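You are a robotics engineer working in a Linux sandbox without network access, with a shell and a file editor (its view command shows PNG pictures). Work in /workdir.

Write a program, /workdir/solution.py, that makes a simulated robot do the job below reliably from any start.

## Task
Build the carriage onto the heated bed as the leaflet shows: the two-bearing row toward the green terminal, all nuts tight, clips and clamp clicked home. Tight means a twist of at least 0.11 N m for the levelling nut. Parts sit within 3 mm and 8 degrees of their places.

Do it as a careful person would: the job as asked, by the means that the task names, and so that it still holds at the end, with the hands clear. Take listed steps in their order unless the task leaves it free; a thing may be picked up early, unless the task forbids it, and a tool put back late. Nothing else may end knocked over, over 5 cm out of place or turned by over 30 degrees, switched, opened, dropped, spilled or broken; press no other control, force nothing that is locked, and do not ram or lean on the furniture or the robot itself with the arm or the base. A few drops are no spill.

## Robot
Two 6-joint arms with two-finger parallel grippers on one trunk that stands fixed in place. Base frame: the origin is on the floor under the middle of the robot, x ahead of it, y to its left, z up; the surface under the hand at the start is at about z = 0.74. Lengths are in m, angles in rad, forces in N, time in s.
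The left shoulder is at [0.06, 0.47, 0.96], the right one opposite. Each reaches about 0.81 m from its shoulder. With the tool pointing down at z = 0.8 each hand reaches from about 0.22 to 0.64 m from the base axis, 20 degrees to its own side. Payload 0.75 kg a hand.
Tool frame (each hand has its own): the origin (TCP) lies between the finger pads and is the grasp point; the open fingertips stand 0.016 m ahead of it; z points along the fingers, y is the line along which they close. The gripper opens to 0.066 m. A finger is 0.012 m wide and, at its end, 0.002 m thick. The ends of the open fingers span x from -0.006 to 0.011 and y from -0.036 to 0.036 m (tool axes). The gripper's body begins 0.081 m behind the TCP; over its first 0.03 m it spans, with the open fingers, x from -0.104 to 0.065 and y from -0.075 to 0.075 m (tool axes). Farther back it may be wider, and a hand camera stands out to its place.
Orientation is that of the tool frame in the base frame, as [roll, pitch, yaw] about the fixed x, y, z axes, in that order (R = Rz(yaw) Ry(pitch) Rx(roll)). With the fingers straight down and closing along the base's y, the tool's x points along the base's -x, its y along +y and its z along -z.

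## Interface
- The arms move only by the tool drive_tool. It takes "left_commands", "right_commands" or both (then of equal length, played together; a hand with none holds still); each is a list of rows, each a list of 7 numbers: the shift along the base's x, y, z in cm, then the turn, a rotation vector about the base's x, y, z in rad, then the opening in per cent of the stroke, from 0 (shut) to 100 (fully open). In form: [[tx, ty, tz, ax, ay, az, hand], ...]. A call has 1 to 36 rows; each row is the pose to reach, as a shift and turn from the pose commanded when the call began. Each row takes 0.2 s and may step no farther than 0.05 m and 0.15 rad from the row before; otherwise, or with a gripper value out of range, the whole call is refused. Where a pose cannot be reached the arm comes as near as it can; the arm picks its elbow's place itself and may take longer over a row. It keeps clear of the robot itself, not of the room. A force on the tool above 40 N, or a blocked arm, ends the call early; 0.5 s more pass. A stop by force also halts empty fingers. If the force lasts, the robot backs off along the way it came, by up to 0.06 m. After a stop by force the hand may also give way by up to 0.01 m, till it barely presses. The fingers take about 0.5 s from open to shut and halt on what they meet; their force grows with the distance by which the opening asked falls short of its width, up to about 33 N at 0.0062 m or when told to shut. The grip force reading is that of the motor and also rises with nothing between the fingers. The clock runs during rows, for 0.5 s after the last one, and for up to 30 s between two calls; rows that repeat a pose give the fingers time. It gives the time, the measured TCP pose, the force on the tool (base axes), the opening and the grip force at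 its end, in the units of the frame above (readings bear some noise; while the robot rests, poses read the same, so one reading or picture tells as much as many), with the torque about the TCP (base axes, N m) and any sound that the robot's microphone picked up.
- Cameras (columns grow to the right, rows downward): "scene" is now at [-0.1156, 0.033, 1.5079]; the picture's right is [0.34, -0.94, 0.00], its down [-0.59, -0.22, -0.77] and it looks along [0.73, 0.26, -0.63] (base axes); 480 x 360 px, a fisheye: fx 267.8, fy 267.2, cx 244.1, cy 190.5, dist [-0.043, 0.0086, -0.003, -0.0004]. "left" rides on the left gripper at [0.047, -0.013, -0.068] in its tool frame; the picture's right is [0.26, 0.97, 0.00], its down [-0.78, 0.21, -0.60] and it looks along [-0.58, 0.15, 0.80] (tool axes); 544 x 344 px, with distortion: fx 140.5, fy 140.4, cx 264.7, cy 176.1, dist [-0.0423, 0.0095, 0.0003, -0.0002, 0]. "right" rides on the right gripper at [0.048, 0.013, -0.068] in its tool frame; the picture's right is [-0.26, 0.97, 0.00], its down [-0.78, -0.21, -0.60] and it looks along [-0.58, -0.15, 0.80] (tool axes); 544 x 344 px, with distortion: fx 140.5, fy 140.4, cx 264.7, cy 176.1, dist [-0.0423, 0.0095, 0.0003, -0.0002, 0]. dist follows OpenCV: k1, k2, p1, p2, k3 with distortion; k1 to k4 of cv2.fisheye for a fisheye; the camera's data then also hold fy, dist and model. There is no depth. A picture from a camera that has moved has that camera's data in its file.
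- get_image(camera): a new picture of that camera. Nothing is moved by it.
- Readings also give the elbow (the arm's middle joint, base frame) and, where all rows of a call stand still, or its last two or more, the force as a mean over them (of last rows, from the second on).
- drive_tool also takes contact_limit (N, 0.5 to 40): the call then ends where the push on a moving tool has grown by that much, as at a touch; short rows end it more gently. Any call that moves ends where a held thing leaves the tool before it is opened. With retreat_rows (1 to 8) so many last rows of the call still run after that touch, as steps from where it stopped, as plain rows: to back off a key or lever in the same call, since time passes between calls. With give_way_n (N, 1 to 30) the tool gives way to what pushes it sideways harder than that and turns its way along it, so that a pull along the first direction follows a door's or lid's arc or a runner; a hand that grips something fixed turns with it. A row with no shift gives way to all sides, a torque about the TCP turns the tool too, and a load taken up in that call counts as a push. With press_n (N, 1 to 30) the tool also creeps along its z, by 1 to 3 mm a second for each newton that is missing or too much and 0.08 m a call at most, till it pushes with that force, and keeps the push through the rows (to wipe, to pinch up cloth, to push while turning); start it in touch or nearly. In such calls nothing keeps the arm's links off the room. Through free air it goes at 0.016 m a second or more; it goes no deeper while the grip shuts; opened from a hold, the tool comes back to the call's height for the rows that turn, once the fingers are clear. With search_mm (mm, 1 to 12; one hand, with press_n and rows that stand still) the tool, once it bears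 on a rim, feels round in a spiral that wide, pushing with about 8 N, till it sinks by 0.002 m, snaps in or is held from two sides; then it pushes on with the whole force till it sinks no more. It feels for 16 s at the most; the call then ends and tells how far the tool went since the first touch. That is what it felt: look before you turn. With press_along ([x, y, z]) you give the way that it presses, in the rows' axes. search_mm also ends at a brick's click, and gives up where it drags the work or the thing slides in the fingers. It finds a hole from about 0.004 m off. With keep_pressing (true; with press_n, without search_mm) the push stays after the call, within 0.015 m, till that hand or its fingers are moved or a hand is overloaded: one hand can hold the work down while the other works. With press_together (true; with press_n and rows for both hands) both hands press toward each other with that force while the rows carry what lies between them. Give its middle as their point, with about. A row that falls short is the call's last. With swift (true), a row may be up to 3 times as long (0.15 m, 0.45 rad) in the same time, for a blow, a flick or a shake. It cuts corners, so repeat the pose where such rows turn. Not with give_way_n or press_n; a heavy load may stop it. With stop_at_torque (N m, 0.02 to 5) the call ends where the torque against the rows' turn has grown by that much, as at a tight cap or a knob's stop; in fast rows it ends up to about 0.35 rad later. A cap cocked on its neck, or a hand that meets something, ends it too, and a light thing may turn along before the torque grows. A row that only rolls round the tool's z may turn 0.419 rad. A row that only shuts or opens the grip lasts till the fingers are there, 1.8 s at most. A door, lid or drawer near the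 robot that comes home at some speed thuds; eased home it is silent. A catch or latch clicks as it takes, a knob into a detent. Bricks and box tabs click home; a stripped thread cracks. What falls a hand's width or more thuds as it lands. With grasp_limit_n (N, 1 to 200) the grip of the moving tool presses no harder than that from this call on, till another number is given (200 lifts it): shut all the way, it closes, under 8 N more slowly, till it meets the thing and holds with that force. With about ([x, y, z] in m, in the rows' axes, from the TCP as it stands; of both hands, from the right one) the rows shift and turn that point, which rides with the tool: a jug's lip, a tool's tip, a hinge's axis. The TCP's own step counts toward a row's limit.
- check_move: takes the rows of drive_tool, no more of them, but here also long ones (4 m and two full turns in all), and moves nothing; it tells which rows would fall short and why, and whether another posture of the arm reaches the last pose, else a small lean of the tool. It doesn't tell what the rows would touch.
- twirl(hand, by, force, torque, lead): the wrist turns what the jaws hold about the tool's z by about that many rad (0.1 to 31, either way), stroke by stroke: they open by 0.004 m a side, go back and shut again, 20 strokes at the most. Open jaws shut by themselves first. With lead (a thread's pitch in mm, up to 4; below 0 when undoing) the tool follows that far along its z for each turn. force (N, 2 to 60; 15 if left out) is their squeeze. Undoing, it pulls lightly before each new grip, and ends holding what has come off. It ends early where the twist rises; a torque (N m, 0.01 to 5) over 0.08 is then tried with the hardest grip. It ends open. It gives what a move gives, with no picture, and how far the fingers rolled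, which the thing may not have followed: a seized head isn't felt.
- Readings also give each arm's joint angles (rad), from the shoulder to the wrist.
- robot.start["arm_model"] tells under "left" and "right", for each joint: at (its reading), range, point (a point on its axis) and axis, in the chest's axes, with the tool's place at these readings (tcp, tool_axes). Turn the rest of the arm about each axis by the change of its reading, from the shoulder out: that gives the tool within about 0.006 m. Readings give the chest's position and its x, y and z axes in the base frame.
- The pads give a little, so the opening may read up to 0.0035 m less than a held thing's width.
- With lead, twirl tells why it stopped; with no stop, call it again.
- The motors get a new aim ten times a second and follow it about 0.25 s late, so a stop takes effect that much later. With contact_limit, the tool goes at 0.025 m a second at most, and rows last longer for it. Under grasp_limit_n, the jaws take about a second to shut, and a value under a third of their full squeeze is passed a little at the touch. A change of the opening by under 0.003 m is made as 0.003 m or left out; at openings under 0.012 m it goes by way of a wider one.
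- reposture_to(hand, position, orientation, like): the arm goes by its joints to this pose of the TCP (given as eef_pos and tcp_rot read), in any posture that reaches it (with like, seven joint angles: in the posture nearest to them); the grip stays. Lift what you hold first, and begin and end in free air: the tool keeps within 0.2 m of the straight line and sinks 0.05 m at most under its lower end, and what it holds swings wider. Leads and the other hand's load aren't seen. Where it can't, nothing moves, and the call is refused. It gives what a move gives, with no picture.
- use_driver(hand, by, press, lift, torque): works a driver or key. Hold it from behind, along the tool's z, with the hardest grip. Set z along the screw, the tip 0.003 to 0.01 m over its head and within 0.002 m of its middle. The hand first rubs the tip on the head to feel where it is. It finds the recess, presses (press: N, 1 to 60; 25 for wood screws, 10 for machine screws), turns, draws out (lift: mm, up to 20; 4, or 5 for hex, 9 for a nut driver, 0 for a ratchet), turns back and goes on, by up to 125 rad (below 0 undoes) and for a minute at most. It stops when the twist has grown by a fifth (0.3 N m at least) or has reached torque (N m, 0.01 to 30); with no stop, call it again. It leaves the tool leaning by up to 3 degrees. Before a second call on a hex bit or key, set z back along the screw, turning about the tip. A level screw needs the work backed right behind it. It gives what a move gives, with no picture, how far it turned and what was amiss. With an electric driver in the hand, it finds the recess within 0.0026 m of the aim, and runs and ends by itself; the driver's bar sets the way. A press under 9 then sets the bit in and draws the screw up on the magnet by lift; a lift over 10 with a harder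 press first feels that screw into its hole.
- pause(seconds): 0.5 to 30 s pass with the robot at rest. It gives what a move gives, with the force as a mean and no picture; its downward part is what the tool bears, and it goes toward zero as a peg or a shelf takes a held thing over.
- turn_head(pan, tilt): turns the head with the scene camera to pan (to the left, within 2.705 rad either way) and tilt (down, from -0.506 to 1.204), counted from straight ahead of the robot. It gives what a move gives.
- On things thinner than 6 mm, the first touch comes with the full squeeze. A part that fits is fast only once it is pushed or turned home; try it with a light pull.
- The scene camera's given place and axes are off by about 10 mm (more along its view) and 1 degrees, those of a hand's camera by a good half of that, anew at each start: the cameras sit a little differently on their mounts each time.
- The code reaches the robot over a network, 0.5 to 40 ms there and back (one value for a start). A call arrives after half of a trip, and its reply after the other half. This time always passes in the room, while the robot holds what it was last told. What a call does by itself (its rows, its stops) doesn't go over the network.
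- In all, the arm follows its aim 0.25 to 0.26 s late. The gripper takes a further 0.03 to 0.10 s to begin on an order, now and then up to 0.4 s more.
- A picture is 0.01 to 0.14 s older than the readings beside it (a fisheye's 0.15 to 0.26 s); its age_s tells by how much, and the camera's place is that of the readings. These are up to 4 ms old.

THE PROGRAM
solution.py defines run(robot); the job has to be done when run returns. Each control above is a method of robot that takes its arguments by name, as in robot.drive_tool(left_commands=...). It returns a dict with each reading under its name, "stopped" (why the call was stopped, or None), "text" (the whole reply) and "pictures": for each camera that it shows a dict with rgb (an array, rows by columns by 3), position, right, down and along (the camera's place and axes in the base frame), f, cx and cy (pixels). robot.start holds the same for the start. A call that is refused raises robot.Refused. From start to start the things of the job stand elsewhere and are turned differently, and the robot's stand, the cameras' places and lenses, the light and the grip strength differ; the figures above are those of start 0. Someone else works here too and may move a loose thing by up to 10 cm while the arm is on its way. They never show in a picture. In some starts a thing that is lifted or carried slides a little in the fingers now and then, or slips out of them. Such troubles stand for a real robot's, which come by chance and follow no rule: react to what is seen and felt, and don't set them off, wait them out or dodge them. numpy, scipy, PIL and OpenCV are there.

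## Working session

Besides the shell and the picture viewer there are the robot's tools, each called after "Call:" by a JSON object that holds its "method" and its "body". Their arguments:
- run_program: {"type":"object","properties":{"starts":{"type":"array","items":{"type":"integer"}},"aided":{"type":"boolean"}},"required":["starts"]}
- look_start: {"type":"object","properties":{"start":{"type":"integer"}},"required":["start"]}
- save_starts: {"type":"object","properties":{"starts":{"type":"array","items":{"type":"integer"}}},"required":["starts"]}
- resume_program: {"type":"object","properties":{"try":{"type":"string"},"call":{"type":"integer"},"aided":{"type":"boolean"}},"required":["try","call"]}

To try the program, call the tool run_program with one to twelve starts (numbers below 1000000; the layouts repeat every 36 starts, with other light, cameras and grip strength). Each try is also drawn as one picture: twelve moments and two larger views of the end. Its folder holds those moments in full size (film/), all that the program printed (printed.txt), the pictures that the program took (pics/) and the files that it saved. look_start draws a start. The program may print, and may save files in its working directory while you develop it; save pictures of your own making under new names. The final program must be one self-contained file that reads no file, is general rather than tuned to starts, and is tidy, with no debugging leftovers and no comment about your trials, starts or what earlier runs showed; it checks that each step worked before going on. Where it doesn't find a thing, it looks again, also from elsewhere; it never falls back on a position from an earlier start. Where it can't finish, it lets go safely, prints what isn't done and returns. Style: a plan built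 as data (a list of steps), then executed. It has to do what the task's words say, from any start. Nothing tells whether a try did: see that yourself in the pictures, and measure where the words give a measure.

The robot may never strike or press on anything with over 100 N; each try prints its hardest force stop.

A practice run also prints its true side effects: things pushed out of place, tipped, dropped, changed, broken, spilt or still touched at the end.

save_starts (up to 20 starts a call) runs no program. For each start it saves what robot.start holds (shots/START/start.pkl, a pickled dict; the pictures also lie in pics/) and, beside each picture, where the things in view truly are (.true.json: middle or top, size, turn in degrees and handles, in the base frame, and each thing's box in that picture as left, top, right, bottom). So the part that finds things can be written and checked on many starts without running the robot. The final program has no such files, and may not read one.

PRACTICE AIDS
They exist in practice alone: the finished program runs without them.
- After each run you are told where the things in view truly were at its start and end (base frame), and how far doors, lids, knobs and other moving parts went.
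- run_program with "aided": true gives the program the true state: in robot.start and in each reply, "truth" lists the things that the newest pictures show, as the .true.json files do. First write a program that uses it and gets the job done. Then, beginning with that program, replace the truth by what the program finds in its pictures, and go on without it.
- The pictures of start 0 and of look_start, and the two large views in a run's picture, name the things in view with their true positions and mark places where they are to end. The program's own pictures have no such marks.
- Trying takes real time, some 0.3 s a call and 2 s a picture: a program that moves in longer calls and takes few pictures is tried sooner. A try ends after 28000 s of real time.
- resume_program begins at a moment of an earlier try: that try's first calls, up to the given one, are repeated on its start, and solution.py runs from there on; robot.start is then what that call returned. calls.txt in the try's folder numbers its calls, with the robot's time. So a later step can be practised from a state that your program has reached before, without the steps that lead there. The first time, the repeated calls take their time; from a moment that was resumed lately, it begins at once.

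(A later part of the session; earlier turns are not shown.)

```bash
cd /workdir && cat src/c_parts.py src/d_arm.py
```

```text
# ---------------------------------------------------------------- shapes of the small parts

def prism(section, low, high, axis=2, tone=1.0):
    """Faces (corners in mm, tone) of an anticlockwise section drawn out along an axis."""
    rings = [np.roll(np.c_[section, np.full(len(section), z)], axis + 1, 1) for z in (low, high)]
    sides = [np.array([rings[0][i - 1], rings[0][i], rings[1][i], rings[1][i - 1]]) for i in range(len(section))]
    return [(face, tone) for face in [rings[0][::-1], rings[1]] + sides]


def disc(radius, count=16, lobes=0.0):
    a = np.arange(count) * 2 * np.pi / count
    return np.c_[np.cos(a), np.sin(a)] * (radius + lobes * np.cos(12 * a))[:, None]


def rectangle(x0, x1, y0, y1):
    return np.array([[x0, y0], [x1, y0], [x1, y1], [x0, y1]], float)


def cloud(faces, step=3.0):
    """Points (m) along the faces' edges and diagonals."""
    lines = [(a, b) for face, _ in faces for i, a in enumerate(face) for b in (face[i - 1], face.mean(0))]
    points = np.concatenate([np.linspace(a, b, int(norm(b - a) / step) + 2) for a, b in lines])
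    return points[np.unique(np.round(points / step * 1.5), axis=0, return_index=True)[1]] / 1000


def redness(rgb):
    r, g, b = np.moveaxis(rgb, -1, 0)
    return r - 1.35 * g


def tealness(rgb):
    r, g, b = np.moveaxis(rgb, -1, 0)
    return np.min([(g + b) / 2 - 1.45 * r, 4 * g - 3.6 * b, 10 * b - 5.6 * g], 0)


def yellowness(rgb):
    r, g, b = np.moveaxis(rgb, -1, 0)
    return np.minimum(r, 3 * g - 2 * r) - 1.5 * b


def greyness(rgb):
    r, g, b = np.moveaxis(rgb, -1, 0)
    return 4 * np.minimum(b - 0.76 * g, r - 0.84 * g)


class Kind:
    """A kind of small part: its faces and colour, and the ways it can lie on the table."""

    def __init__(self, name, count, colour, faces, marks, rests):
        self.name, self.count, self.colour = name, count, colour
        self.points = cloud(faces)
        self.radius = norm(self.points).max()
        self.rests = [Pose(-(self.points @ R[2]).min() * UP, R) for R in map(rot_of, rests)]
        self.layers = np.r_[np.zeros(len(faces)), np.ones(len(marks))]
        faces, tones = zip(*(faces + marks))
        self.corners = np.concatenate(faces) / 1000
        self.splits = np.cumsum([len(face) for face in faces])[:-1]
        self.middles = np.array([face.mean(0) for face in faces]) / 1000
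        normals = np.array([np.cross(face, np.roll(face, -1, 0)).sum(0) for face in faces])
        self.normals = normals / norm(normals)[:, None]
        shades = np.eye(len(faces)) if colour is greyness else np.c_[np.ones(len(faces)), self.normals] * np.c_[list(tones)]
        self.paints = np.pad(np.c_[np.ones(len(faces)), shades], ((1, 0), (0, 0))).astype(np.float32)

    def draw(self, shot, pose, corner, size, fine=4):
        """The part in a window of a picture: per pixel its cover, then the terms of its shading."""
        rays = self.middles - pose.inv() @ shot.pose.p
        uv = np.round(((shot.project(pose @ self.corners) - corner + 0.5) * fine - 0.5) * 16).astype(np.int32)
        outlines = np.split(uv, self.splits)
        labels = np.zeros((size[1] * fine, size[0] * fine), np.uint8)
        for i in np.argsort(self.layers - norm(rays)):
            if rays[i] @ self.normals[i] < 0:
                cv2.fillPoly(labels, [outlines[i]], int(i) + 1, cv2.LINE_8, 4)
        return cv2.resize(self.paints.take(labels, 0), tuple(size), interpolation=cv2.INTER_AREA)

    def fit(self, shots, pose, motions, stages=((2.0, 0.008), (1.2, 0.005), (0.7, 0.003), (0.7, 0.003))):
        """Move the pose until the drawn part matches the pictures; gives it and the agreement, 0 to 1."""
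        x = np.zeros(len(motions))
        for blur, margin in stages:
            windows = [w for w in (Window(self, s, nudged(pose, x @ motions), blur, margin) for s in shots) if w.shown > 0.3]
            if not windows:
                return pose, 0.0

            def errors(x):
                return np.concatenate([w.errors(nudged(pose, x @ motions)) for w in windows])

            steps = 0.0005 * blur / (norm(motions[:, :3]) + self.radius * norm(motions[:, 3:]))
            J = np.stack([(errors(x + e) - errors(x - e)) / 2 for e in np.diag(steps)], 1) / steps
            change = np.linalg.solve(J.T @ J + 0.002 * np.eye(len(x)), -J.T @ errors(x) - 0.002 * x)
            x = x + np.clip(change, -4 * steps, 4 * steps)
        pose = nudged(pose, x @ motions)
        return pose, np.median([w.agreement(pose) for w in windows])


QUARTER = np.pi / 2
CLIP_SECTION = np.array([[14.5, -12], [14.5, 12], [-14.5, 12], [-14.5, -12], [-13, -12], [-11, -10], [-11, 8],
                         [11, 8], [11, -10], [13, -12]])
SPACER = Kind("spacer", 4, redness, prism(disc(7.5), -9, 9), prism(disc(2.75, 8), -9, 9, tone=0.1)[:2],
              [(0, 0, 0), (0, QUARTER, 0)])
NUT = Kind("nut", 4, redness, prism(disc(7), -8.5, -1.5) + prism(disc(18.9, 24), -1.5, 8.5),
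           prism(disc(4, 8), -8.5, 8.5, tone=0.0)[:2], [(0, 0, 0), (0, QUARTER, 0), (0, np.pi, 0)])
BEARING = Kind("bearing", 3, greyness, prism(disc(7.5), -22.5, 22.5, 0), prism(disc(6, 8), -22.5, 22.5, 0, 0.0)[:2],
               [(0, 0, 0), (0, QUARTER, 0)])
CLIP = Kind("clip", 3, tealness, prism(CLIP_SECTION, -7, 7, 0), [],
            [(0, QUARTER, 0), (0, 0, 0), (0, np.pi, 0), (QUARTER, 0, 0)])
CLAMP = Kind("clamp", 1, yellowness, prism(rectangle(-15, 15, -6, 6), -9, 9),
             prism(rectangle(-9, 9, -3.5, 3.5), -9, 0, tone=0.4)[:1] + prism(rectangle(-15, 15, -1.5, 1.5), 0, 9, tone=0.4)[1:2]
             + prism(rectangle(-1.5, 1.5, 2, 9), -15, 15, 0, 0.4)[:2],
             [(QUARTER, 0, 0), (0, 0, 0), (0, np.pi, 0), (0, QUARTER, 0)])
KINDS = [NUT, SPACER, CLIP, CLAMP, BEARING]


# ---------------------------------------------------------------- finding the small parts

def blurred(image, sigma):
    return cv2.GaussianBlur(image.astype(np.float32), (0, 0), sigma).reshape(image.shape)


class Window:
    """The surroundings of a part in one picture, to be compared with drawings of it."""

    def __init__(self, kind, shot, pose, blur, margin):
        uv = shot.project(pose @ kind.corners)
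        margin = int(margin * shot.f[0] / norm(pose.p - shot.pose.p) + 3)
        self.kind, self.shot, self.blur = kind, shot, blur
        self.corner = np.clip(np.floor(uv.min(0)) - margin, 0, shot.size - 4).astype(int)
        end = np.clip(np.ceil(uv.max(0)) + margin + 1, self.corner + 4, shot.size).astype(int)
        self.size, cut = end - self.corner, np.s_[self.corner[1]:end[1], self.corner[0]:end[0]]
        hull = cv2.convexHull(np.round(uv - self.corner).astype(np.int32))
        inner = cv2.fillConvexPoly(np.zeros(self.size[::-1], np.uint8), hull, 1)
        score = kind.colour(shot.rgb[cut])
        if kind is BEARING:
            self.image, around, seen = shot.rgb[cut], cv2.erode(1 - inner, np.ones((3, 3))), ~shot.hidden[cut]
        else:
            self.image, around = score[..., None], cv2.dilate(score, np.ones((3, 3))) < 0
            seen = ~shot.hidden[cut] | (cv2.erode(score, np.ones((3, 3))) > 12)
        weight = [blurred(around[..., None] * a, 2) + 1e-3 * blurred(around[..., None] * a, 9) for a in (self.image, 1)]
        self.back = weight[0] / (weight[1] + 1e-9)
        self.shown = (seen * inner).sum() / max(cv2.contourArea(hull), inner.sum(), 1)
        self.used = (seen & (cv2.polylines(inner, [hull], True, 1, 2 * margin) > 0))[..., None]
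        self.energy = (self.compare(self.back) ** 2).sum()
        self.scale = np.sqrt(self.energy + 20 * self.used.sum() + 1)

    def compare(self, drawn):
        return blurred((np.maximum(drawn, 0) - np.maximum(self.image, 0)) * self.used, self.blur).ravel()

    def errors(self, pose):
        drawn = blurred(self.kind.draw(self.shot, pose, self.corner, self.size), 0.7 if self.kind is BEARING else 1.0)
        behind = (1 - drawn[..., :1]) * self.back
        used = self.used[..., 0] & (drawn[..., 0] > 0.3)
        A = drawn[used, 1:].astype(float)
        shading = np.linalg.solve(A.T @ A + 0.5 * np.eye(A.shape[1]), A.T @ (self.image - behind)[used])
        return self.compare(drawn[..., 1:] @ shading + behind) / self.scale

    def agreement(self, pose):
        return (self.energy / self.scale ** 2 - (self.errors(pose) ** 2).sum()) / max(self.energy / self.scale ** 2, 0.7)


def clearest(shots, point, radius, count, farthest=0.3):
    """The nearest pictures that show a ball round the point."""
    ball = point + radius * np.r_[np.eye(3), -np.eye(3)[:2], np.zeros((1, 3))]
    near = [s for s in shots if norm(s.pose.p - point) < farthest and s.shows(ball).all()]
    return sorted(near, key=lambda s: norm(s.pose.p - point))[:count]


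def sliding(kind, pose):
    """The motions that show in a part which lies on something level."""
    spins = kind in (SPACER, NUT) and abs(pose.R[2, 2]) > 0.9 or kind is BEARING and abs(pose.R[2, 0]) > 0.9
    return leeway(0.01, 0, 0, 0 if spins else 0.3)


def best_first(fits):
    return sorted(fits, key=lambda fit: -fit[1])


def recognise(kind, shots, spot, rests):
    """The best fitting pose of a part that lies near a spot, and its fit."""
    shots, tried = clearest(shots, spot + rests[0].p, 0.7 * kind.radius, 4), [(Pose(spot) @ rests[0], 0.0)]
    for _ in range(2 * bool(shots)):
        for rest in rests:
            turns = 1 if len(sliding(kind, rest)) == 2 else 16
            centred = rest.shifted(-(rest @ kind.points).mean(0) * [1, 1, 0])
            poses = [Pose(spot, rot_z(a)) @ centred for a in np.arange(turns) * 2 * np.pi / turns]
            windows = [Window(kind, s, poses[0], 1.5, 0.012) for s in shots]
            poses.sort(key=lambda pose: -sum(w.agreement(pose) for w in windows))
            tried += [kind.fit(shots, pose, sliding(kind, rest)) for pose in poses[:3]]
        tried = best_first(kind.fit(shots, pose, sliding(kind, pose)) for pose, _ in best_first(tried)[:3])
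        if not 0.5 < tried[0][1] < 0.93:
            break
        spot = np.r_[(tried[0][0] @ kind.points).mean(0)[:2], spot[2]]
    return tried[0]


class Map:
    """A grid over the table, for pictures laid flat on a level plane."""

    STEP = 0.002
    X, Y = np.meshgrid(np.arange(0.16, 0.84, STEP), np.arange(-0.56, 0.56, STEP), indexing="ij")
    XY = np.dstack([X, Y])

    @staticmethod
    def mosaic(shots, z, farthest=0.3):
        """Each cell's median colour over the pictures that show it; the mat's colour where none does."""
        points = np.dstack([Map.XY, 0 * Map.X + z])
        layers = np.full((len(shots), *points.shape), 999, np.int16)
        for shot, layer in zip(shots, layers):
            near = norm(points - shot.pose.p) < np.minimum(farthest, 2.2 * (shot.pose.p[2] - z))
            near[near] = shot.shows(points[near])
            layer[near] = shot.sample(shot.rgb, shot.project(points[near])).round()
        layers.sort(0)
        count = (layers < 999).sum(0)[None]
        middle = sum(np.take_along_axis(layers, i, 0)[0] for i in ((count - 1) // 2, count // 2)) / 2
        return np.where(count[0] > 0, middle, MAT_COLOUR).astype(np.float32), count[0, ..., 0] > 0


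GRID = np.dstack([Map.XY, 0 * Map.X + TABLE])


def at(layer, points):
    i, j = np.moveaxis(np.clip(np.round(cells(points)), 0, np.array(Map.X.shape) - 1).astype(int), -1, 0)
    return layer[i, j]


def cells(points):
    return (points[..., :2] - Map.XY[0, 0]) / Map.STEP


def find_parts(kind, shots, mosaic, floor, region, rests):
    """Poses and fits of what looks like parts of a kind in a region of the map; best first."""
    blobs = blurred(np.clip(kind.colour(mosaic), 0, 30), 0.55 * kind.radius / Map.STEP) * region
    found = []
    for _ in range(kind.count + 8):
        if blobs.max() < (12 if kind is NUT else 1.5):
            break
        spot = np.dstack([Map.XY, floor]).reshape(-1, 3)[np.argmax(blobs)]
        blobs[norm(Map.XY - spot[:2]) < 1.5 * kind.radius] = 0
        found.append(recognise(kind, shots, spot, rests))
    return best_first(found)


# ---------------------------------------------------------------- the bed, the plate and the bearings' rack

SCREWS = np.array([[-0.07, -0.07, 0], [0.07, -0.07, 0], [0.07, 0.07, 0], [-0.07, 0.07, 0]])
CRADLES = np.array([[-0.03, 0.03, 0], [0.03, 0.03, 0], [0, -0.03, 0]])
TERMINAL = rectangle(-15, 15, 70, 82)
H_OUTLINE = np.array([[57, -47.5], [57, -83], [83, -83], [83, 83], [57, 83], [57, 47.5]])
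CROSS_OUTLINE = np.array([[10, -11], [10, -4], [26, -4], [26, 4], [10, 4], [10, 11]])


def greenness(rgb):
    r, g, b = np.moveaxis(rgb, -1, 0)
    return np.minimum(g - 1.7 * b, g - 1.5 * r)


def lightness(rgb):
    return np.clip(greyness(rgb) / 20, 0, 1) * np.clip((rgb[..., 1] - 85) / 25, 0, 1)


def darkness(rgb):
    return np.clip(greyness(rgb) / 8 + 0.5, 0, 1) * np.clip((115 - rgb[..., 1]) / 25, 0, 1)


class Board:
    """A flat thing: patches (outline in mm, colour test, weight) to find it by, and an outline to fit it by."""

    def __init__(self, name, top, patches, corners):
        self.name, self.top, self.patches, self.count = name, top, patches, 1
        self.edges = outline(np.c_[corners, np.zeros(len(corners))] / 1000, 0.012)

    def locate(self, mosaic, region):
        """The best matching place in a mosaic, or None."""
        tests = {test: test(mosaic).clip(0, 1).astype(np.float32) for _, test, _ in self.patches}
        best, half = (None, 0.0), 68
        for yaw in np.radians(np.arange(0, 360, 4)):
            stencils = {test: np.zeros((2 * half + 1,) * 2, np.float32) for test in tests}
            for corners, test, weight in self.patches:
                cells = (corners @ rot_z(yaw)[:2, :2].T / 1000 / Map.STEP + half)[:, ::-1]
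                cv2.fillPoly(stencils[test], [np.round(cells * 16).astype(np.int32)], weight, cv2.LINE_8, 4)
            total = sum(stencil.clip(0).sum() for stencil in stencils.values())
            fit = sum(cv2.filter2D(tests[t], -1, stencils[t], borderType=cv2.BORDER_CONSTANT) for t in tests) * region / total
            if fit.max() > best[1]:
                best = (flat(*Map.XY.reshape(-1, 2)[np.argmax(fit)], yaw, self.top), fit.max())
        return best[0]

    def marks(self, shot, pose, reach):
        """Where the picture shows the edges that face away from the camera or lie right under it."""
        ends, world = in_view(shot, pose, self.edges, 0.26, 3)
        outward = np.cross(world[:, 1] - world[:, 0], pose.R[:, 2])
        facing = ((shot.pose.p - world[:, 0]) * outward).sum(1) / norm(outward) / norm(shot.pose.p - world[:, 0])
        keep = shot.shows(world).all(1)
        ends, world, facing = ends[keep], world[keep], facing[keep]
        colours, offsets, normal = shot.profiles(shot.rgb, world, reach)
        response = norm(gaussian_filter1d(np.sqrt(colours + 10), 1.5, axis=1, order=1))
        inner, outer = np.roll(colours, 5, 1), np.roll(colours, -5, 1)
        response *= lightness(inner) > 0.1 if self is PLATE else ~is_table(inner) & is_table(outer)
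        offset, height, _, found = peaks(response, offsets)
< truncated lines 296-297 >
...& (height > 0.2)
        return Marks(shot, ends[k].mean(1), world[k].mean(1), offset[k], normal[k], weight[k]), ends[k]

    def shown(self, shots, pose):
        """How many pieces of its edges the pictures show, along its x and along its y."""
        views = [(shot, *in_view(shot, pose, self.edges, 0.26, 3)) for shot in shots]
        return sum(ways_of(ends[shot.shows(world).all(1)]) for shot, ends, world in views)

    def fit(self, shots, pose, motions):
        """Move the pose until the edges match the pictures; gives it and the share of those in view that do."""
        def errors(x):
            return np.concatenate([m.errors(nudged(pose, x @ motions)) for m in marks])

        x = np.zeros(len(motions))
        for reach in (16, 9, 4, 2):
            marks, ends = zip(*(self.marks(shot, nudged(pose, x @ motions), reach) for shot in shots))
            if sum(map(len, ends)) < 8:
                return pose, 0.0
            x = solve(errors, x, np.ones(len(x)), max(0.3, reach / 8), 4)
        found, matching = nudged(pose, x @ motions), np.concatenate(ends)[np.abs(errors(x)) < 0.6]
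        self.last = marks  #D
        return found, (ways_of(matching) / np.maximum(self.shown(shots, found), 4)).min()


def ways_of(ends):
    """How many pieces of line run along x and how many along y."""
    return (ends[:, 0, :2] != ends[:, 1, :2]).sum(0)


PLATE_OUTLINE = np.r_[H_OUTLINE, -H_OUTLINE]
CRADLE_OUTLINES = [np.r_[CROSS_OUTLINE, -CROSS_OUTLINE] + 1000 * c[:2] for c in CRADLES]
BED = Board("bed", TABLE + 0.003,
            [(rectangle(-96, 96, -96, 96), darkness, -1), (rectangle(-90, 90, -90, 90), darkness, 1), (TERMINAL, greenness, 10)],
            rectangle(-90, 90, -90, 90))
PLATE = Board("plate", TABLE + 0.0172,
              [(rectangle(-89, 89, -89, 89), lightness, -0.5), (PLATE_OUTLINE, lightness, 1)]
              + [(c, lightness, -2) for c in CRADLE_OUTLINES] + [(c, darkness, 4) for c in CRADLE_OUTLINES],
              PLATE_OUTLINE)
RACK = Board("rack", TABLE + 0.0045,
             [(rectangle(-68, 68, -34, 34), lightness, -1), (rectangle(-56, 56, -20, 20), lightness, 1)]
             + [(rectangle(x - 7, x + 7, -22, 22), lightness, 1) for x in (-40, 0, 40)],
             rectangle(-56, 56, -20, 20))
# ---------------------------------------------------------------- moving an arm

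STROKE = 0.066
TRAVEL = TABLE + 0.095                                       # the tool's height on its way over the table
PLAY = np.array([3.5, 12.0, 8.0, 2.0, 3.0, 5.5]) * 1e-3      # half of each joint's dead band
STIFFNESS = np.array([43, 125, 110, 78, 37, 10.4])
ROLL = np.eye(6)[5]
TIP = np.array([0.003, 0, 0.016])
FINGER = np.array([[16, -3, 9, 2], [0, -11, 11, 8], [-20, -18, 15, 16.5], [-48, -26, 26, 25], [-76, -28, 28, 30]])
BODY = np.concatenate([cloud(prism(rectangle(*block[:4]), *block[4:]), 12) for block in (
    (-28, 28, -75, 75, -110, -76), (20, 62, -25, 25, -110, -70),
    (-120, -20, -46, 46, -140, -94), (-40, 40, -40, 40, -240, -110))])
MOTOR = np.array(list(product((-0.12,), (-0.046, 0.046), (-0.14, -0.094))))
DECK = 0.135                                                 # the robot's own body keeps the hand this far ahead


def finger(opening, sign):
    """Points on a finger in the tool's frame; FINGER holds z, least x, greatest x and thickness in mm."""
    z = np.arange(16, -77, -4.0)
    x0, x1, thick = (np.interp(-z, -FINGER[:, 0], FINGER[:, i]) for i in (1, 2, 3))
    return np.concatenate([np.c_[x0 + a * (x1 - x0), sign * (500 * opening + b * thick), z]
                           for a in (0, 0.25, 0.5, 0.75, 1) for b in (0, 1)]) / 1000


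def fingers(*openings):
    return np.concatenate([finger(opening, sign) for opening in openings for sign in (-1, 1)])


class Trouble(Exception):
    """A step did not work out."""


def jacobian(side, q):
    here = forward(side, q).p
    return np.array([forward(side, q + 1e-6 * e).p - here for e in np.eye(6)]).T / 1e-6


def sag(q):
    """How far its own weight pulls each joint off its aim."""
    fore = rot_y(q[1] + q[2])
    wrist = fore @ rot_z(q[3])
    hand = wrist @ rot_y(q[4]) @ rot_z(q[5])
    along, across = np.cross(UP, hand[:, 2]), np.cross(UP, hand[:, 0])
    return 1e-3 * np.array([0, 27.1 * np.sin(q[1] + 0.196) + 4.0 * fore[0, 2], 9.4 * fore[0, 2] + 1.5 * along[1],
                            (6.4 * along + 2.1 * across) @ fore[:, 2], (4.4 * along + 1.5 * across) @ wrist[:, 1],
                            -16.5 * across @ hand[:, 2]])


def margin_of(q):
    """How far the joints stay from their limits and the wrist from lying straight; negative if out of reach."""
    if q is None:
        return -1.0
    return min((np.minimum(q - JOINT_LOW, JOINT_HIGH - q) * [1, 2.5, 1, 1, 1, 1]).min(), q[4] - 0.25)


def drive(robot, aims, **options):
    """Send joint aims, a list for each arm, as the rows of one call."""
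    reply = robot.drive_tool(**{arm.side + "_commands": arm.rows(aims[arm]) for arm in aims}, **options)
    for arm in aims:
        arm.take(reply)
        arm.aim = aims[arm][-1].copy()
        if "is now the measured one" in reply["text"]:
            arm.aim, arm.play, arm.adrift = arm.joints.copy(), np.clip(sag(arm.joints), -PLAY, PLAY), True
    if reply["stopped"] or reply.get("heard"): say("   !", robot.n, reply["stopped"], reply.get("heard"), "is now the measured one" in reply["text"])  #D
    if reply["stopped"]:
        raise Trouble(reply["stopped"])


class Arm:
    """One arm, steered in true poses through its calibration and the sag and play of its joints."""

    def __init__(self, robot, side):
        self.robot, self.side, self.sign = robot, side, np.sign(SHOULDER[side][1])
        self.rig = Calibration(side, robot.start["pictures"][side], read_pose(robot.start, side))
        self.opening, self.play, self.bias = STROKE, np.zeros(6), np.zeros(6)
        self.load, self.hold, self.sounds, self.adrift = None, None, "", True
        self.trying, self.failed = [], []
        self.take(robot.start)
        self.aim = inverse(side, Pose(forward(side, self.joints - sag(self.joints)).p, DOWN))

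    def take(self, reply):
        self.posture = list(reply[self.side + "_joint angles"])
        q = inverse(self.side, read_pose(reply, self.side))
        if q is None:
            mirror = -self.sign
            q = np.array(self.posture)[[0, 1, 3, 4, 5, 6]] * [mirror, 1, 1, mirror, 1, mirror]
        self.joints, self.width = q, reply[self.side + "_width"]
        self.force = np.array(reply[self.side + "_ft_force"])
        self.twist = -np.dot(reply[self.side + "_ft_torque"], self.pose.R[:, 2])
        self.sounds += str(reply.get("heard") or "")

    @property
    def pose(self):
        return self.rig.tool(self.joints)

    def outward(self, point):
        d = point - SHOULDER[self.side]
        return np.arctan2(d[1], d[0])

    def slack(self, pose):
        return margin_of(self.rig.joints_for(pose))

    def strain(self, pose):
        """How awkward it is to come down from the travel height to this pose."""
        q = self.rig.joints_for(pose)
        slack = margin_of(q) if margin_of(q) < 0.06 else min(margin_of(q), self.slack(above(pose)))
        room = min((pose @ MOTOR)[:, 0].min(), (pose @ [0, 0, -HAND])[0] - 0.09) - DECK
        if slack < 0.06 or room < 0:
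            return np.inf
        failures = sum(norm(pose.p - bad.p) < 0.015 and np.abs(pose.R - bad.R).max() < 0.3 for bad in self.failed)
        return 4 * max(0, 0.4 - slack) ** 2 + 0.08 * q[3] ** 2 + 15 * max(0, 0.025 - room) + 0.4 * failures

    def joints_for(self, pose):
        q = self.rig.joints_for(pose)
        if q is None:
            raise Trouble("a pose is out of reach")
        return q

    def rows(self, aims):
        start, poses = forward(self.side, self.aim), [forward(self.side, q) for q in aims]
        return [[*(100 * (pose.p - start.p)), *vector_of(pose.R @ start.R.T).round(7),
                 100 * min(1.0, self.opening / STROKE)] for pose in poses]

    def drive(self, aims, **options):
        drive(self.robot, {self: aims}, **options)

    def anchor(self):
        """Rows count from the pose last commanded, which a stop leaves unknown: command one outright."""
        pose = forward(self.side, self.aim)
        angles = Rotation.from_matrix(pose.R).as_euler("xyz")
        self.take(self.robot.reposture_to(hand=self.side, position=pose.p.tolist(), orientation=angles.tolist(),
                                          like=self.posture))
        self.adrift = False

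    def route(self, start, goal, step):
        """Joint values along a straight line with an even turn and lean; failing that, by the joints, kept aloft."""
        first, last = self.rig.joints_for(start), self.joints_for(goal)
        first = self.joints if first is None else first
        a, b = (Rotation.from_matrix(pose.R @ DOWN).as_euler("ZYX") for pose in (start, goal))
        short = wrap(b[0] - a[0])
        for turn in (short, short - np.sign(short) * 2 * np.pi):
            change = np.r_[turn, (b - a)[1:]]
            count = int(max(1, np.ceil(norm(goal.p - start.p) / step), np.ceil(norm(change) / 0.11)))
            path = [self.rig.joints_for(Pose(start.p + s * (goal.p - start.p),
                                             Rotation.from_euler("ZYX", a + s * change).as_matrix() @ DOWN))
                    for s in np.arange(1, count + 1) / count]
            needed = min(0.02, margin_of(first), margin_of(last)) - 0.001
            if all(margin_of(q) > needed for q in path) and np.abs(np.diff([first] + path, axis=0)).max() < 0.7:
                return path
        shape = np.r_[BODY, fingers(self.opening), self.hold @ self.load.kind.points if self.load else BODY]
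        floor = min((pose @ shape)[:, 2].min() for pose in (start, goal))
        path = list(np.linspace(first, last, int(np.abs(last - first).sum() / 0.11) + 2)[1:])
        for i, pose in enumerate(map(self.rig.tool, path[:-1])):
            lifted = self.rig.joints_for(pose.raised(max(0, floor - (pose @ shape)[:, 2].min())))
            path[i] = lifted if margin_of(lifted) > 0 and np.abs(lifted - path[i]).max() < 0.7 else path[i]
        say("   joint route", self.side, first, last)  #D
        return path

    def aims(self, path):
        """The aims that lead along joint values, taking up each joint's play where it turns back."""
        here, aims = self.aim + sag(self.aim) - self.play, [self.aim]
        for q in path:
            self.play, here = np.clip(self.play + 6 * (q - here), -PLAY, PLAY), q
            aim = q - sag(q) + self.play
            a, b = forward(self.side, aims[-1]), forward(self.side, aim)
            rows = int(max(norm(b.p - a.p) / 0.04, norm(vector_of(b.R @ a.R.T)) / 0.135)) + 1
            aims += list(np.linspace(aims[-1], aim, rows + 1)[1:])
        return aims[1:]

    def follow(self, path, rest=0):
        aims = self.aims(path)
        aims += aims[-1:] * rest
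        for i in range(0, len(aims), 36):
            self.drive(aims[i:i + 36])

    def move(self, *goals, step=0.03, rest=0):
        """Through free air along straight lines."""
        path, start = [], self.pose
        for goal in goals:
            if norm(goal.p - start.p) + norm(vector_of(goal.R @ start.R.T)) > 1e-4:
                path, start = path + self.route(start, goal, step), goal
        self.follow(path or [self.joints], rest)

    def travel(self, goal, **options):
        """Up to the travel height, across, and down."""
        here = above(self.pose)
        self.move(here if self.slack(here) > -0.05 else here.shifted(-0.02 * heading(self.outward(here.p))),
                  above(goal), goal, **options)

    def dip(self, goal, run_up=0.008):
        """Come down on the goal, each joint from the same side every time."""
        heights = np.r_[run_up + 0.006, np.linspace(run_up, 0, int(np.ceil(run_up / 0.006)) + 1)]
        path = [self.joints_for(goal.raised(h)) + self.bias for h in heights]
        path[0] = path[0] - [0.008, 0, 0.01 * np.sign(path[-1][2] - path[-2][2]), 0.006, 0, 0.01]
        here, over = self.pose, self.rig.tool(path[0])
        rise = [self.joints_for(here.raised(over.p[2] - here.p[2]))] if here.p[2] < over.p[2] - 0.003 else []
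        self.follow(rise + self.route(self.rig.tool(rise[0]) if rise else here, over, 0.03) + path)

    def rehearse(self, goal, times=1):
        """Dip in free air to learn the bias that the next dips have to make up for."""
        self.bias = np.zeros(6)
        for i in range(times):
            self.dip(goal)
            self.bias = self.bias + np.clip(self.joints_for(goal) - self.joints, -0.04, 0.04) / (i + 1)

    def come_down(self, goal, run_up, within):
        """Dip, and dip again until the tool is that near the goal; gives False if something is in the way."""
        unloaded, self.trying = self.force[2], [goal]
        for again in range(3):
            self.dip(goal, 0.008 if again else run_up)
            show(self, goal, "down")  #D
            miss = self.pose.p - goal.p
            if norm(miss) < within or miss[2] > 0.009 or miss[2] > 0.004 and self.force[2] > unloaded + 5:
                break
            self.bias = self.bias + 0.7 * np.clip(self.joints_for(goal) - self.joints, -0.03, 0.03)
        return miss[2] < 0.004 and norm(miss) < 0.007

    def lower(self, goal):
        """Go on from a dip in a straight line."""
        here = self.rig.tool(self.aim + sag(self.aim) - self.play - self.bias)
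        self.follow([q + self.bias for q in self.route(here, goal, 0.005)])

    def press(self, force):
        """Lean down on what is touched by about that much more."""
        harder = jacobian(self.side, self.joints).T @ (-0.6 * force * UP) / STIFFNESS
        self.drive([self.aim + harder / 2, self.aim + harder])

    def relax(self, play=0.0):
        """Aim at where the arm is, so that it no longer presses."""
        if self.adrift:
            return
        self.play = play * self.play
        aim = self.joints - sag(self.joints) + self.play
        self.drive(list(np.linspace(self.aim, aim, int(np.abs(aim - self.aim).sum() / 0.08) + 2)[1:]))

    def roll(self, angle, **options):
        """Turn the last joint alone, to that angle."""
        by = angle - self.aim[5]
        self.drive(list(np.linspace(self.aim, self.aim + by * ROLL, int(abs(by) / 0.41) + 2)[1:]), **options)

    def grip(self, opening, force=200):
        self.opening = opening
        self.drive([self.aim], grasp_limit_n=force)
        return self.width

    def look(self, mat=None):
        picture = self.robot.get_image(camera=self.side)["pictures"][self.side]
        shot = Shot(picture, self.rig.camera(self.joints), self.joints)
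        for sign in (-1, 1):
            shot.hide(self.pose @ finger(self.width, sign))
        if mat:
            shot.balance(mat)
        return shot


def above(pose):
    return pose.raised(max(0, TRAVEL - pose.p[2]))
```

```bash
cd /workdir && cat src/e_bench.py
```

```text
# ---------------------------------------------------------------- how each part is held and where it belongs

LEANS = [0, 0.2, -0.2, 0.4, -0.4, 0.6, -0.6, 0.72, -0.72]
ALL_ROUND = [k * QUARTER + lean for k in range(4) for lean in LEANS]
ALONG_X, ALONG_Y, ALONG_Z = rot_z(QUARTER), np.eye(3), rot_of((QUARTER, 0, 0))
WIDE, NARROW = 0.015, 0.007                                  # the fingers' extra opening to take and to let go
Grasp = namedtuple("Grasp", "tool width opening wide narrow")


def pinches(closing, width, height, leans, depth=lambda lean: 0, aside=0):
    """Tool poses in a part's frame, the fingertips that deep beyond a point at a height on its z axis."""
    tools = [Pose((0, aside, height), closing @ rot_y(-lean) @ DOWN) @ Pose([0, 0, depth(lean)] - TIP) for lean in leans]
    opening = width + min(WIDE, 0.009 + width / 2)
    shapes = fingers(width, opening), fingers(width, width + NARROW)
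    return [Grasp(tool, width, opening, *shapes) for tool in tools]


def down_to(below):
    """The depth at which a fingertip's lowest corner lies that far below the point."""
    return lambda lean: (below - 0.006 * abs(np.sin(lean))) / np.cos(lean)


def turns(axis, count, flip=None):
    rounds = [Pose(R=rot_of(np.multiply(axis, 2 * np.pi * k / count))) for k in range(count)]
    return rounds + ([Pose(R=rot_of(np.multiply(flip, np.pi))) @ pose for pose in rounds] if flip else [])


class Fitting:
    """How a kind of part is mounted. Its seats lie on a base; one that is off catches on a rim above its seat."""

    def __init__(self, base, seats, height, rim, symmetries, grasps, regrasps=(), force=200, clicks=False):
        self.base, self.rim, self.symmetries, self.force, self.clicks = base, rim, symmetries, force, clicks
        self.levels = [*np.arange(rim - 0.012, 0.004, -0.011), -0.001] if rim > 0.006 else []
        self.seats = [Pose(seat).raised(height) for seat in seats]
        self.grasps, self.mounting = [*grasps, *regrasps], range(len(grasps))


MIDDLE = [np.zeros(3)]
NUT_TRAVEL, NUT_PITCH = 0.0048, 0.0007
FITTINGS = {
    SPACER: Fitting(BED, SCREWS, 0.009, 0.037, turns(UP, 16, (1, 0, 0)),
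                    pinches(ALONG_Y, 0.015, 0, LEANS + [0.85], down_to(0.0055)),
                    pinches(ALONG_X, 0.015, 0.002, [0.95], down_to(0.0055), aside=-0.003)),
    PLATE: Fitting(BED, MIDDLE, 0.022, 0.018, [Pose()],
                   [grasp for closing in (ALONG_Y, rot_z(np.pi))
                    for grasp in pinches(closing, 0.004, 0.003, np.arange(-0.6, 0.65, 0.1), down_to(0.002))]),
    NUT: Fitting(BED, SCREWS, 0.036, 0.0095, turns(UP, 16),
                 pinches(ALONG_Y, 0.039, 0.0035, LEANS + [0.85], down_to(0.006)),
                 pinches(ALONG_X, 0.039, 0.0035, [0.95], down_to(0.006), aside=-0.003)
                 + pinches(ALONG_Y, 0.039, -0.002, [np.pi - 0.85, np.pi + 0.85], lambda lean: 0.005)),
    BEARING: Fitting(PLATE, CRADLES, 0.0115, 0.006, turns((1, 0, 0), 32, (0, 0, 1)),
                     pinches(ALONG_X, 0.045, 0, [0], lambda lean: -0.001), force=20),
    CLIP: Fitting(PLATE, CRADLES, 0.012, 0.009, turns(UP, 2), pinches(ALONG_Y, 0.029, 0.003, ALL_ROUND),
                  pinches(ALONG_X, 0.014, 0.007, ALL_ROUND) + pinches(ALONG_Z, 0.024, 0, ALL_ROUND, aside=0.0125)
                  + pinches(ALONG_Z.T, 0.024, 0, ALL_ROUND, aside=0.0125), clicks=True),
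    CLAMP: Fitting(PLATE, MIDDLE, 0.009, 0.006, turns(UP, 2), pinches(ALONG_X, 0.030, 0.002, ALL_ROUND),
                   pinches(ALONG_Y, 0.012, 0.002, ALL_ROUND) + pinches(ALONG_Z, 0.018, 0, ALL_ROUND)
                   + pinches(ALONG_Z.T, 0.018, 0, ALL_ROUND), clicks=True)}


# ---------------------------------------------------------------- what stands on the table

def slab(x0, x1, y0, y1, z=0):
    return np.c_[rectangle(x0, x1, y0, y1), np.full(4, z)] / 1000


BED_SLAB, REST_SLAB, RACK_SLAB = slab(-90, 90, -90, 90, 1), slab(-50, 50, -50, 50, -3), slab(-56, 56, -20, 20)
PLATE_SLABS = [slab(-57, 57, -47.5, 47.5), slab(57, 83, -83, 83), slab(-83, -57, -83, 83)]
BED_RIM, TERMINAL_BLOCK = outline(BED_SLAB, 0.01)[:, 0], cloud(prism(TERMINAL, 0, 11), 6)
BED_FIXTURES = [TERMINAL_BLOCK] + [slab(-2, 2, -2, 2, 37) + screw for screw in SCREWS]
PLATE_FIXTURES = [slab(-7, 7, -2, 2, 6)] + [cradle + block for cradle in CRADLES
                                            for block in (slab(-26, 26, -4, 4, 9), slab(-10, 10, -14, 14, 9), slab(-10, 10, -10, 10, 13))]
RACK_SEATS = [flat(x, 0, QUARTER, 0.0075) for x in (-0.04, 0, 0.04)]
PLATE.points, PLATE.radius, PLATE.rests = np.concatenate(PLATE_SLABS) - 0.003 * UP, 0.118, [Pose()]


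class Part:
    """A part of the carriage; `seat` is the number of the seat that it is mounted on."""

    def __init__(self, kind, pose, seat=None):
        self.kind, self.pose, self.seat = kind, pose, seat
        self.moves, self.inspected = 0, False
        self.turned, self.twists, self.stiff, self.tight = 0.0, [0.0], False, False

    @property
    def body(self):
        return self.pose @ self.kind.points

    @property
    def sunk(self):
        """How far a nut has gone down its screw."""
        return min(NUT_TRAVEL, self.turned * NUT_PITCH / (2 * np.pi))


def heights_of(solids):
    """The map of the tops of convex solids, each given by points."""
    heights = np.zeros(Map.X.shape, np.float32)
    for points in sorted(solids, key=lambda points: points[:, 2].max()):
        hull = cv2.convexHull(np.round(16 * cells(points)[:, ::-1]).astype(np.int32))
        cv2.fillConvexPoly(heights, hull, float(points[:, 2].max()), cv2.LINE_4, 4)
    return heights


def room_around(solids):
    """The map of the distances to the nearest solid."""
    return cv2.distanceTransform((heights_of(solids) == 0).astype(np.uint8), cv2.DIST_L2, 5) * Map.STEP


class Bench:
    """What is known of the things on the table."""

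    def __init__(self, mat):
        self.mat, self.bed, self.rest, self.rack, self.plate, self.parts = mat, None, None, None, None, []
        self.clutter, self.handled, self.vacated = np.zeros(Map.X.shape, np.float32), False, []

    def base(self, kind):
        return self.bed if FITTINGS[kind].base is BED else self.plate.pose

    def top_board(self):
        return (PLATE, self.plate.pose) if self.mounted(PLATE) else (BED, self.bed)

    def covers(self):
        """What hides the edges of the top board; the bed's do not show where it juts out over the table's edge."""
        if self.mounted(PLATE):
            return [part.body for part in self.mounted() if part.kind in (NUT, BEARING, CLIP, CLAMP)]
        rim = self.bed @ BED_RIM
        return [part.body for part in self.mounted()] + [self.bed @ TERMINAL_BLOCK, rim[~self.on_mat(rim, 0.015)]]

    def seat(self, kind, number):
        return self.base(kind) @ FITTINGS[kind].seats[number]

    def loose(self, kind=None):
        return [part for part in self.parts if part.seat is None and kind in (None, part.kind)]

    def mounted(self, kind=None):
        return [part for part in self.parts if part.seat is not None and kind in (None, part.kind)]

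    def missing(self, kind):
        return kind.count - sum(part.kind is kind for part in self.parts)

    def empty_seats(self, kind):
        return sorted(set(range(len(FITTINGS[kind].seats))) - {part.seat for part in self.mounted(kind)})

    def shift_base(self, board, pose):
        """Note that the bed or the mounted plate, and so all that is built on it, is at this pose."""
        change = pose @ (self.bed if board is BED else self.plate.pose).inv()
        change.R = rot_z(change.yaw)
        self.bed = change @ self.bed
        for part in self.mounted():
            part.pose = change @ part.pose

    def reseat(self):
        """Note that all that is mounted sits on its seat."""
        for part in sorted(self.mounted(), key=lambda part: part.kind is not PLATE):
            part.pose = self.seat(part.kind, part.seat).raised(-part.sunk)

    def on_mat(self, points, margin=0.0):
        return (np.abs((self.mat.inv() @ points)[..., :2] - MAT_SIZE / 2) < MAT_SIZE / 2 + margin).all(-1)

    def slabs(self, without=None):
        return [self.bed @ BED_SLAB, self.rest @ REST_SLAB, self.rack @ RACK_SLAB,
                *(self.plate.pose @ points for points in PLATE_SLABS if self.plate is not without)]

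    def solids(self, without=None, beside=None):
        """All solids, apart from one part and from the small ones that are centred on a point."""
        small = [self.bed @ points for points in BED_FIXTURES]
        small += [self.plate.pose @ points for points in PLATE_FIXTURES if self.plate is not without]
        small += [part.body for part in self.parts if part not in (without, self.plate)]
        return self.slabs(without) + [points for points in small
                                      if beside is None or norm((points.mean(0) - beside)[:2]) > 0.008]

    def unclaimed(self, margin=0.005):
        """The map of the places where no known part lies."""
        return np.all([norm(Map.XY - part.pose.p[:2]) > part.kind.radius + margin
                       for part in self.parts if part.kind in KINDS] + [Map.X > 0], 0)

    def overlaps(self, points):
        """Whether a body would lie partly within a known part."""
        tops = heights_of([part.body for part in self.parts if part.kind in KINDS])
        return (at(tops, points) > points[:, 2]).mean() > 0.08

    def note_clutter(self, mosaic, seen):
        """Mark what lies beside the mat and belongs to other work."""
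        pale = (mosaic.min(2) > 130) & (np.ptp(mosaic, axis=2) < 60)
        odd = seen & ~pale & ~is_wood(mosaic) & ~self.on_mat(GRID, 0.035) & self.unclaimed(0.008)
        odd = cv2.erode((odd & ((self.mat.inv() @ GRID)[..., 0] > 0)).astype(np.float32), np.ones((3, 3)))
        self.clutter = (TABLE + 0.03) * cv2.dilate(odd, np.ones((7, 7)))


class Relief:
    """Judges how tight the room is for a gripper."""

    def __init__(self, bench, solids):
        heights = heights_of(solids)
        grown = [cv2.dilate(heights, cv2.getStructuringElement(cv2.MORPH_ELLIPSE, (n, n))) for n in (3, 9)]
        self.layers, self.to_mat = np.dstack([heights, *grown, bench.clutter]), bench.mat.inv()

    def crowding(self, tool, shape):
        body = (tool @ BODY) - 0.005 * UP
        points = np.r_[tool @ shape, body]
        touching, tight, near, clutter = (at(self.layers, points) - points[:, 2:]).max(0)
        if touching > 0.002 or points[:, 2].min() < TABLE + 0.001:
            return np.inf
        x, y, z = (self.to_mat @ body).T
        beyond = np.maximum(x - MAT_SIZE[0], np.abs(y - MAT_SIZE[1] / 2) - MAT_SIZE[1] / 2 - 0.04)
        return (np.clip(tight / 0.004, 0, 1.2) + 0.3 * np.clip(near / 0.005, 0, 1)
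                + 2 * (clutter > 0) + 8 * max(0, (2.5 * beyond - z).max()))


# ---------------------------------------------------------------- planning the moves of parts

Move = namedtuple("Move", "cost arm grasp pick place")
SIGHT = np.array([-0.47, 0, 0.88])                           # from a hand's camera to what the hand holds
DETOUR = 0.9                                                 # the cost of putting a part down on the way


def options(arms, relief, kind, pose, grasps=None, mounting=False):
    """For each arm and grasp that can serve a part at this pose, the least cost and the tool's pose."""
    fitting, found = FITTINGS[kind], {}
    steepest = 0.87 if fitting.clicks else 0.97
    turned = [pose @ symmetry for symmetry in fitting.symmetries]
    for number, frame in product(range(len(fitting.grasps)) if grasps is None else grasps, turned):
        grasp = fitting.grasps[number]
        tool = frame @ grasp.tool
        if -tool.R[2, 2] < np.cos(steepest) or abs(tool.R[2, 1]) > 0.12:
            continue
        slant = (2 if kind is PLATE else 0.5) * (1 - tool.R[2, 2] ** 2) + 0.6 * mounting * (1 - (tool.R[2] @ SIGHT) ** 2)
        slant += 2.5 * (mounting and kind is BEARING and -tool.R[2, 2] < 0.9)
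        costs = {arm: arm.strain(tool) + slant for arm in arms}
        costs = {arm: cost for arm, cost in costs.items() if cost < found.get((arm, number), [np.inf])[0]}
        crowding = relief.crowding(tool, grasp.narrow if mounting else grasp.wide) if costs else np.inf
        for arm, cost in costs.items():
            if cost + crowding < found.get((arm, number), [np.inf])[0]:
                found[arm, number] = (cost + crowding, tool)
    return found


def ways_to_take(arms, bench, part):
    return options(arms, Relief(bench, bench.solids(None, part.pose.p)), part.kind, part.pose)


def ways_to_mount(arms, bench, kind, pose):
    return options(arms, Relief(bench, bench.solids(None, pose.p)), kind, pose, FITTINGS[kind].mounting, True)


def least(ways, others):
    """The ways and those of the others that cost less."""
    return {**ways, **{key: way for key, way in others.items() if way[0] < ways.get(key, [np.inf])[0]}}


def cheapest(kind, picks, places):
    moves = [Move(picks[key][0] + places[key][0], key[0], FITTINGS[kind].grasps[key[1]], picks[key][1], places[key][1])
             for key in picks if key in places]
    return min(moves, key=lambda move: move.cost, default=Move(np.inf, None, None, None, None))


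def free_spots(bench, part, keep_free):
    """Costs and places on the mat with room around them, spread out: a few for each arm and a few for both."""
    points = GRID[::5, ::5].reshape(-1, 3)
    room = at(room_around(bench.solids(part) + keep_free), points) - part.kind.radius
    reaches, spots = [norm((points - shoulder)[:, :2]) for shoulder in SHOULDER.values()], []
    free = bench.on_mat(points, -0.02) & (room > 0.012)
    for reach in [*reaches, np.max(reaches, 0)] * 4:
        costs = np.abs(points[:, 1]) + 4 * np.maximum(0, np.abs(reach - 0.45) - 0.08) + 15 * np.maximum(0, 0.04 - room)
        for i in np.flatnonzero(free)[np.argsort(costs[free])[:1]]:
            spots.append((0.5 * costs[i], points[i]))
            free &= norm(points - points[i]) > 0.05
    return spots


def plan_set_down(arms, bench, part, picks, places=None, keep_free=()):
    """The best move to a free spot; given places, the first of the best chain of moves that ends at one of them."""
    kind, relief, stops = part.kind, Relief(bench, bench.solids(part)), []
    spots = [(0, bench.rest.p)] if kind is PLATE else free_spots(bench, part, list(keep_free))
    tumble = places and (FITTINGS[kind].clicks or kind is NUT and part.pose.R[2, 2] < 0)
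    for (cost, spot), rest in product(spots, kind.rests[:2] if tumble else kind.rests[:1]):
        for turn in turns(UP, 1 if len(sliding(kind, rest)) == 2 else 4 if kind is PLATE else 12):
            pose = Pose(spot, turn.R @ (bench.rest.R if kind is PLATE else np.eye(3))) @ rest
            stops.append((DETOUR + cost, options(arms, relief, kind, pose)))
    chains = {}
    for _ in range(4):
        onward = least(places or {}, chains)
        for toll, there in stops:
            toll += cheapest(kind, there, onward).cost if places else 0
            chains = least(chains, {key: (cost + toll, tool) for key, (cost, tool) in there.items()})
    return cheapest(kind, picks, chains)


def plan_mounting(arms, bench, kind):
    """The next part of a kind, its move, and the seat that this leads to (None if it is only set down anew)."""
    parts, seats = bench.loose(kind), bench.empty_seats(kind)
    if not parts:
        raise Trouble(f"no {kind.name} is in sight")
    picks = [ways_to_take(arms, bench, part) for part in parts]
    places = [ways_to_mount(arms, bench, kind, bench.seat(kind, seat)) for seat in seats]
    moves = [[cheapest(kind, a, b) for b in places] for a in picks]
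    costs = np.array([[min(move.cost, 4) if a else 9 for move in row] for row, a in zip(moves, picks)])
    i, k = min(zip(*linear_sum_assignment(costs)), key=lambda pair: costs[pair])
    move, seat = moves[i][k], seats[k]
    if move.cost > DETOUR + 0.6 and picks[i] and places[k]:
        detour = plan_set_down(arms, bench, parts[i], picks[i], places[k])
        move, seat = (detour, None) if detour.cost + 0.3 * parts[i].moves < move.cost else (move, seat)
    if move.arm is None:
        raise Trouble(f"no way was found to move a {kind.name}")
    return parts[i], move, seat


# ---------------------------------------------------------------- planning where the bed is worked on

UPRIGHT_REACH = 0.59                                         # from a shoulder, with the fingers straight down
SCREW_GRASPS = (pinches(ALONG_Y, 0.004, 0.031, [0.4, 0.6, 0.8], down_to(0.006))
                + pinches(rot_z(np.pi), 0.004, 0.031, [-0.25, -0.45, -0.65], down_to(0.006)))
NUT_GRASPS = pinches(ALONG_Y, 0.039, 0.037, [0.2, 0.4, 0.6, 0.8], down_to(0.004))
Haul = namedtuple("Haul", "path grasps tools")


def screw_reach(bed):
    return np.min([norm((bed @ SCREWS - shoulder)[:, :2]) for shoulder in SHOULDER.values()], 0)


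def reserved(path):
    """What the bed sweeps on its path, and some room for the hands around its end."""
    return [pose @ BED_SLAB for pose in path] + [path[-1] @ slab(-98, 98, -98, 98)]


def in_the_way(bench, path):
    room = room_around(reserved(path))
    return [part for part in bench.loose() if part.kind not in (PLATE, BEARING)
            and at(room, part.body).min() < 0.01]


def screw_grips(arm, relief, points, grasps):
    """The costs, the grasps and the tool's poses for leading a screw's top along points."""
    grips = []
    for grasp, aside in product(grasps, (0.3, -0.3, 0.7, -0.7)):
        tools = [flat(*point[:2], arm.outward(points.mean(0)) + aside, point[2]) @ grasp.tool for point in points]
        grips.append((max(arm.strain(tool) + relief.crowding(tool, grasp.wide) for tool in tools[::4]), grasp, tools))
    return [grip for grip in grips if grip[0] < np.inf]


def gap_between(a, b):
    return cKDTree(a @ BODY).query(b @ BODY)[0].min()


def plan_haul(arms, bench):
    """A path for the bed to where every nut can be turned from above, with a screw for each hand to lead it by."""
    bed, tall = bench.bed, np.concatenate(BED_FIXTURES)
    low_room = room_around([bench.rest @ REST_SLAB, bench.rack @ RACK_SLAB])
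    hand_room = room_around([bench.rack @ slab(-40, 40, -20, 20)])
    high_room = room_around([bench.plate.pose @ points for points in PLATE_SLABS if bench.plate.seat is None])
    loose = np.array([part.pose.p for part in bench.loose() if part.kind not in (PLATE, BEARING)]).reshape(-1, 3)
    square, hauls = bed.yaw - wrap(bed.yaw, QUARTER), []
    for x, y, turn in product(np.arange(0.33, 0.47, 0.01), np.arange(-0.14, 0.15, 0.01), np.arange(-0.6, 0.65, 0.1)):
        goal = flat(x, y, square + turn, bed.p[2])
        reach, overhang = screw_reach(goal).max(), -0.02 - (bench.mat.inv() @ (goal @ BED_SLAB))[:, 0].min()
        if reach > UPRIGHT_REACH or overhang > 0.045:
            continue
        for bend in (1, 0.6, 1.7, 0.35, 3):
            shares = np.linspace(0, 1, 13)
            path = [flat(*(bed.p + (goal.p - bed.p) * [s ** max(1, bend), s ** max(1, 1 / bend), 0])[:2], bed.yaw + s * wrap(goal.yaw - bed.yaw), bed.p[2])
                    for s in shares]
            gaps = np.array([min(at(low_room, pose @ BED_RIM).min(), at(high_room, pose @ tall).min()) for pose in path])
            if (gaps >= np.minimum(0.008, gaps[0] - 0.002 + 0.01 * shares)).all():
                crowd = (np.min([np.abs(pose.inv() @ loose)[:, :2].max(1) for pose in path], 0) < 0.115).sum()
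                hauls.append((2 * norm(goal.p - bed.p) + 0.5 * abs(wrap(goal.yaw - bed.yaw)) + 0.15 * crowd + 4 * abs(y)
                              + 25 * max(0, reach - 0.565) + 20 * max(0, overhang) + 30 * max(0, 0.02 - gaps[4:].min())
                              + 80 * max(0, 0.03 - at(hand_room, goal @ BED_RIM).min()), path))
                break
    relief = Relief(bench, [points for points in bench.solids() if (np.abs(bed.inv() @ points)[:, :2] > 0.093).any()])
    plate_picks = ways_to_take(arms, bench, bench.plate)
    for _, path in sorted(hauls, key=lambda haul: haul[0])[:60]:
        plate_places = options(arms, Relief(bench, []), PLATE, path[-1] @ FITTINGS[PLATE].seats[0])
        if bench.plate.seat is None and cheapest(PLATE, plate_picks, plate_places).cost > 2:
            continue
        tracks = [np.array([pose @ screw for pose in path]) for screw in SCREWS]
        grips = [[screw_grips(arm, relief, track, SCREW_GRASPS if seat in bench.empty_seats(NUT) else NUT_GRASPS)
                  for seat, track in enumerate(tracks)] for arm in arms]
        pairs = [pair for i, k in product(range(4), repeat=2) for pair in product(grips[0][i], grips[1][k])
                 if (i - k) % 2 and ((tracks[i] - tracks[k])[:, 1] * arms[0].sign).min() > 0.06]
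        for pair in sorted(pairs, key=lambda pair: pair[0][0] + pair[1][0]):
            _, grasps, tools = zip(*pair)
            if min(map(gap_between, tools[0][::4], tools[1][::4])) > 0.04:
                return Haul(path, grasps, tools)
    raise Trouble("no way was found to draw the bed nearer")
```

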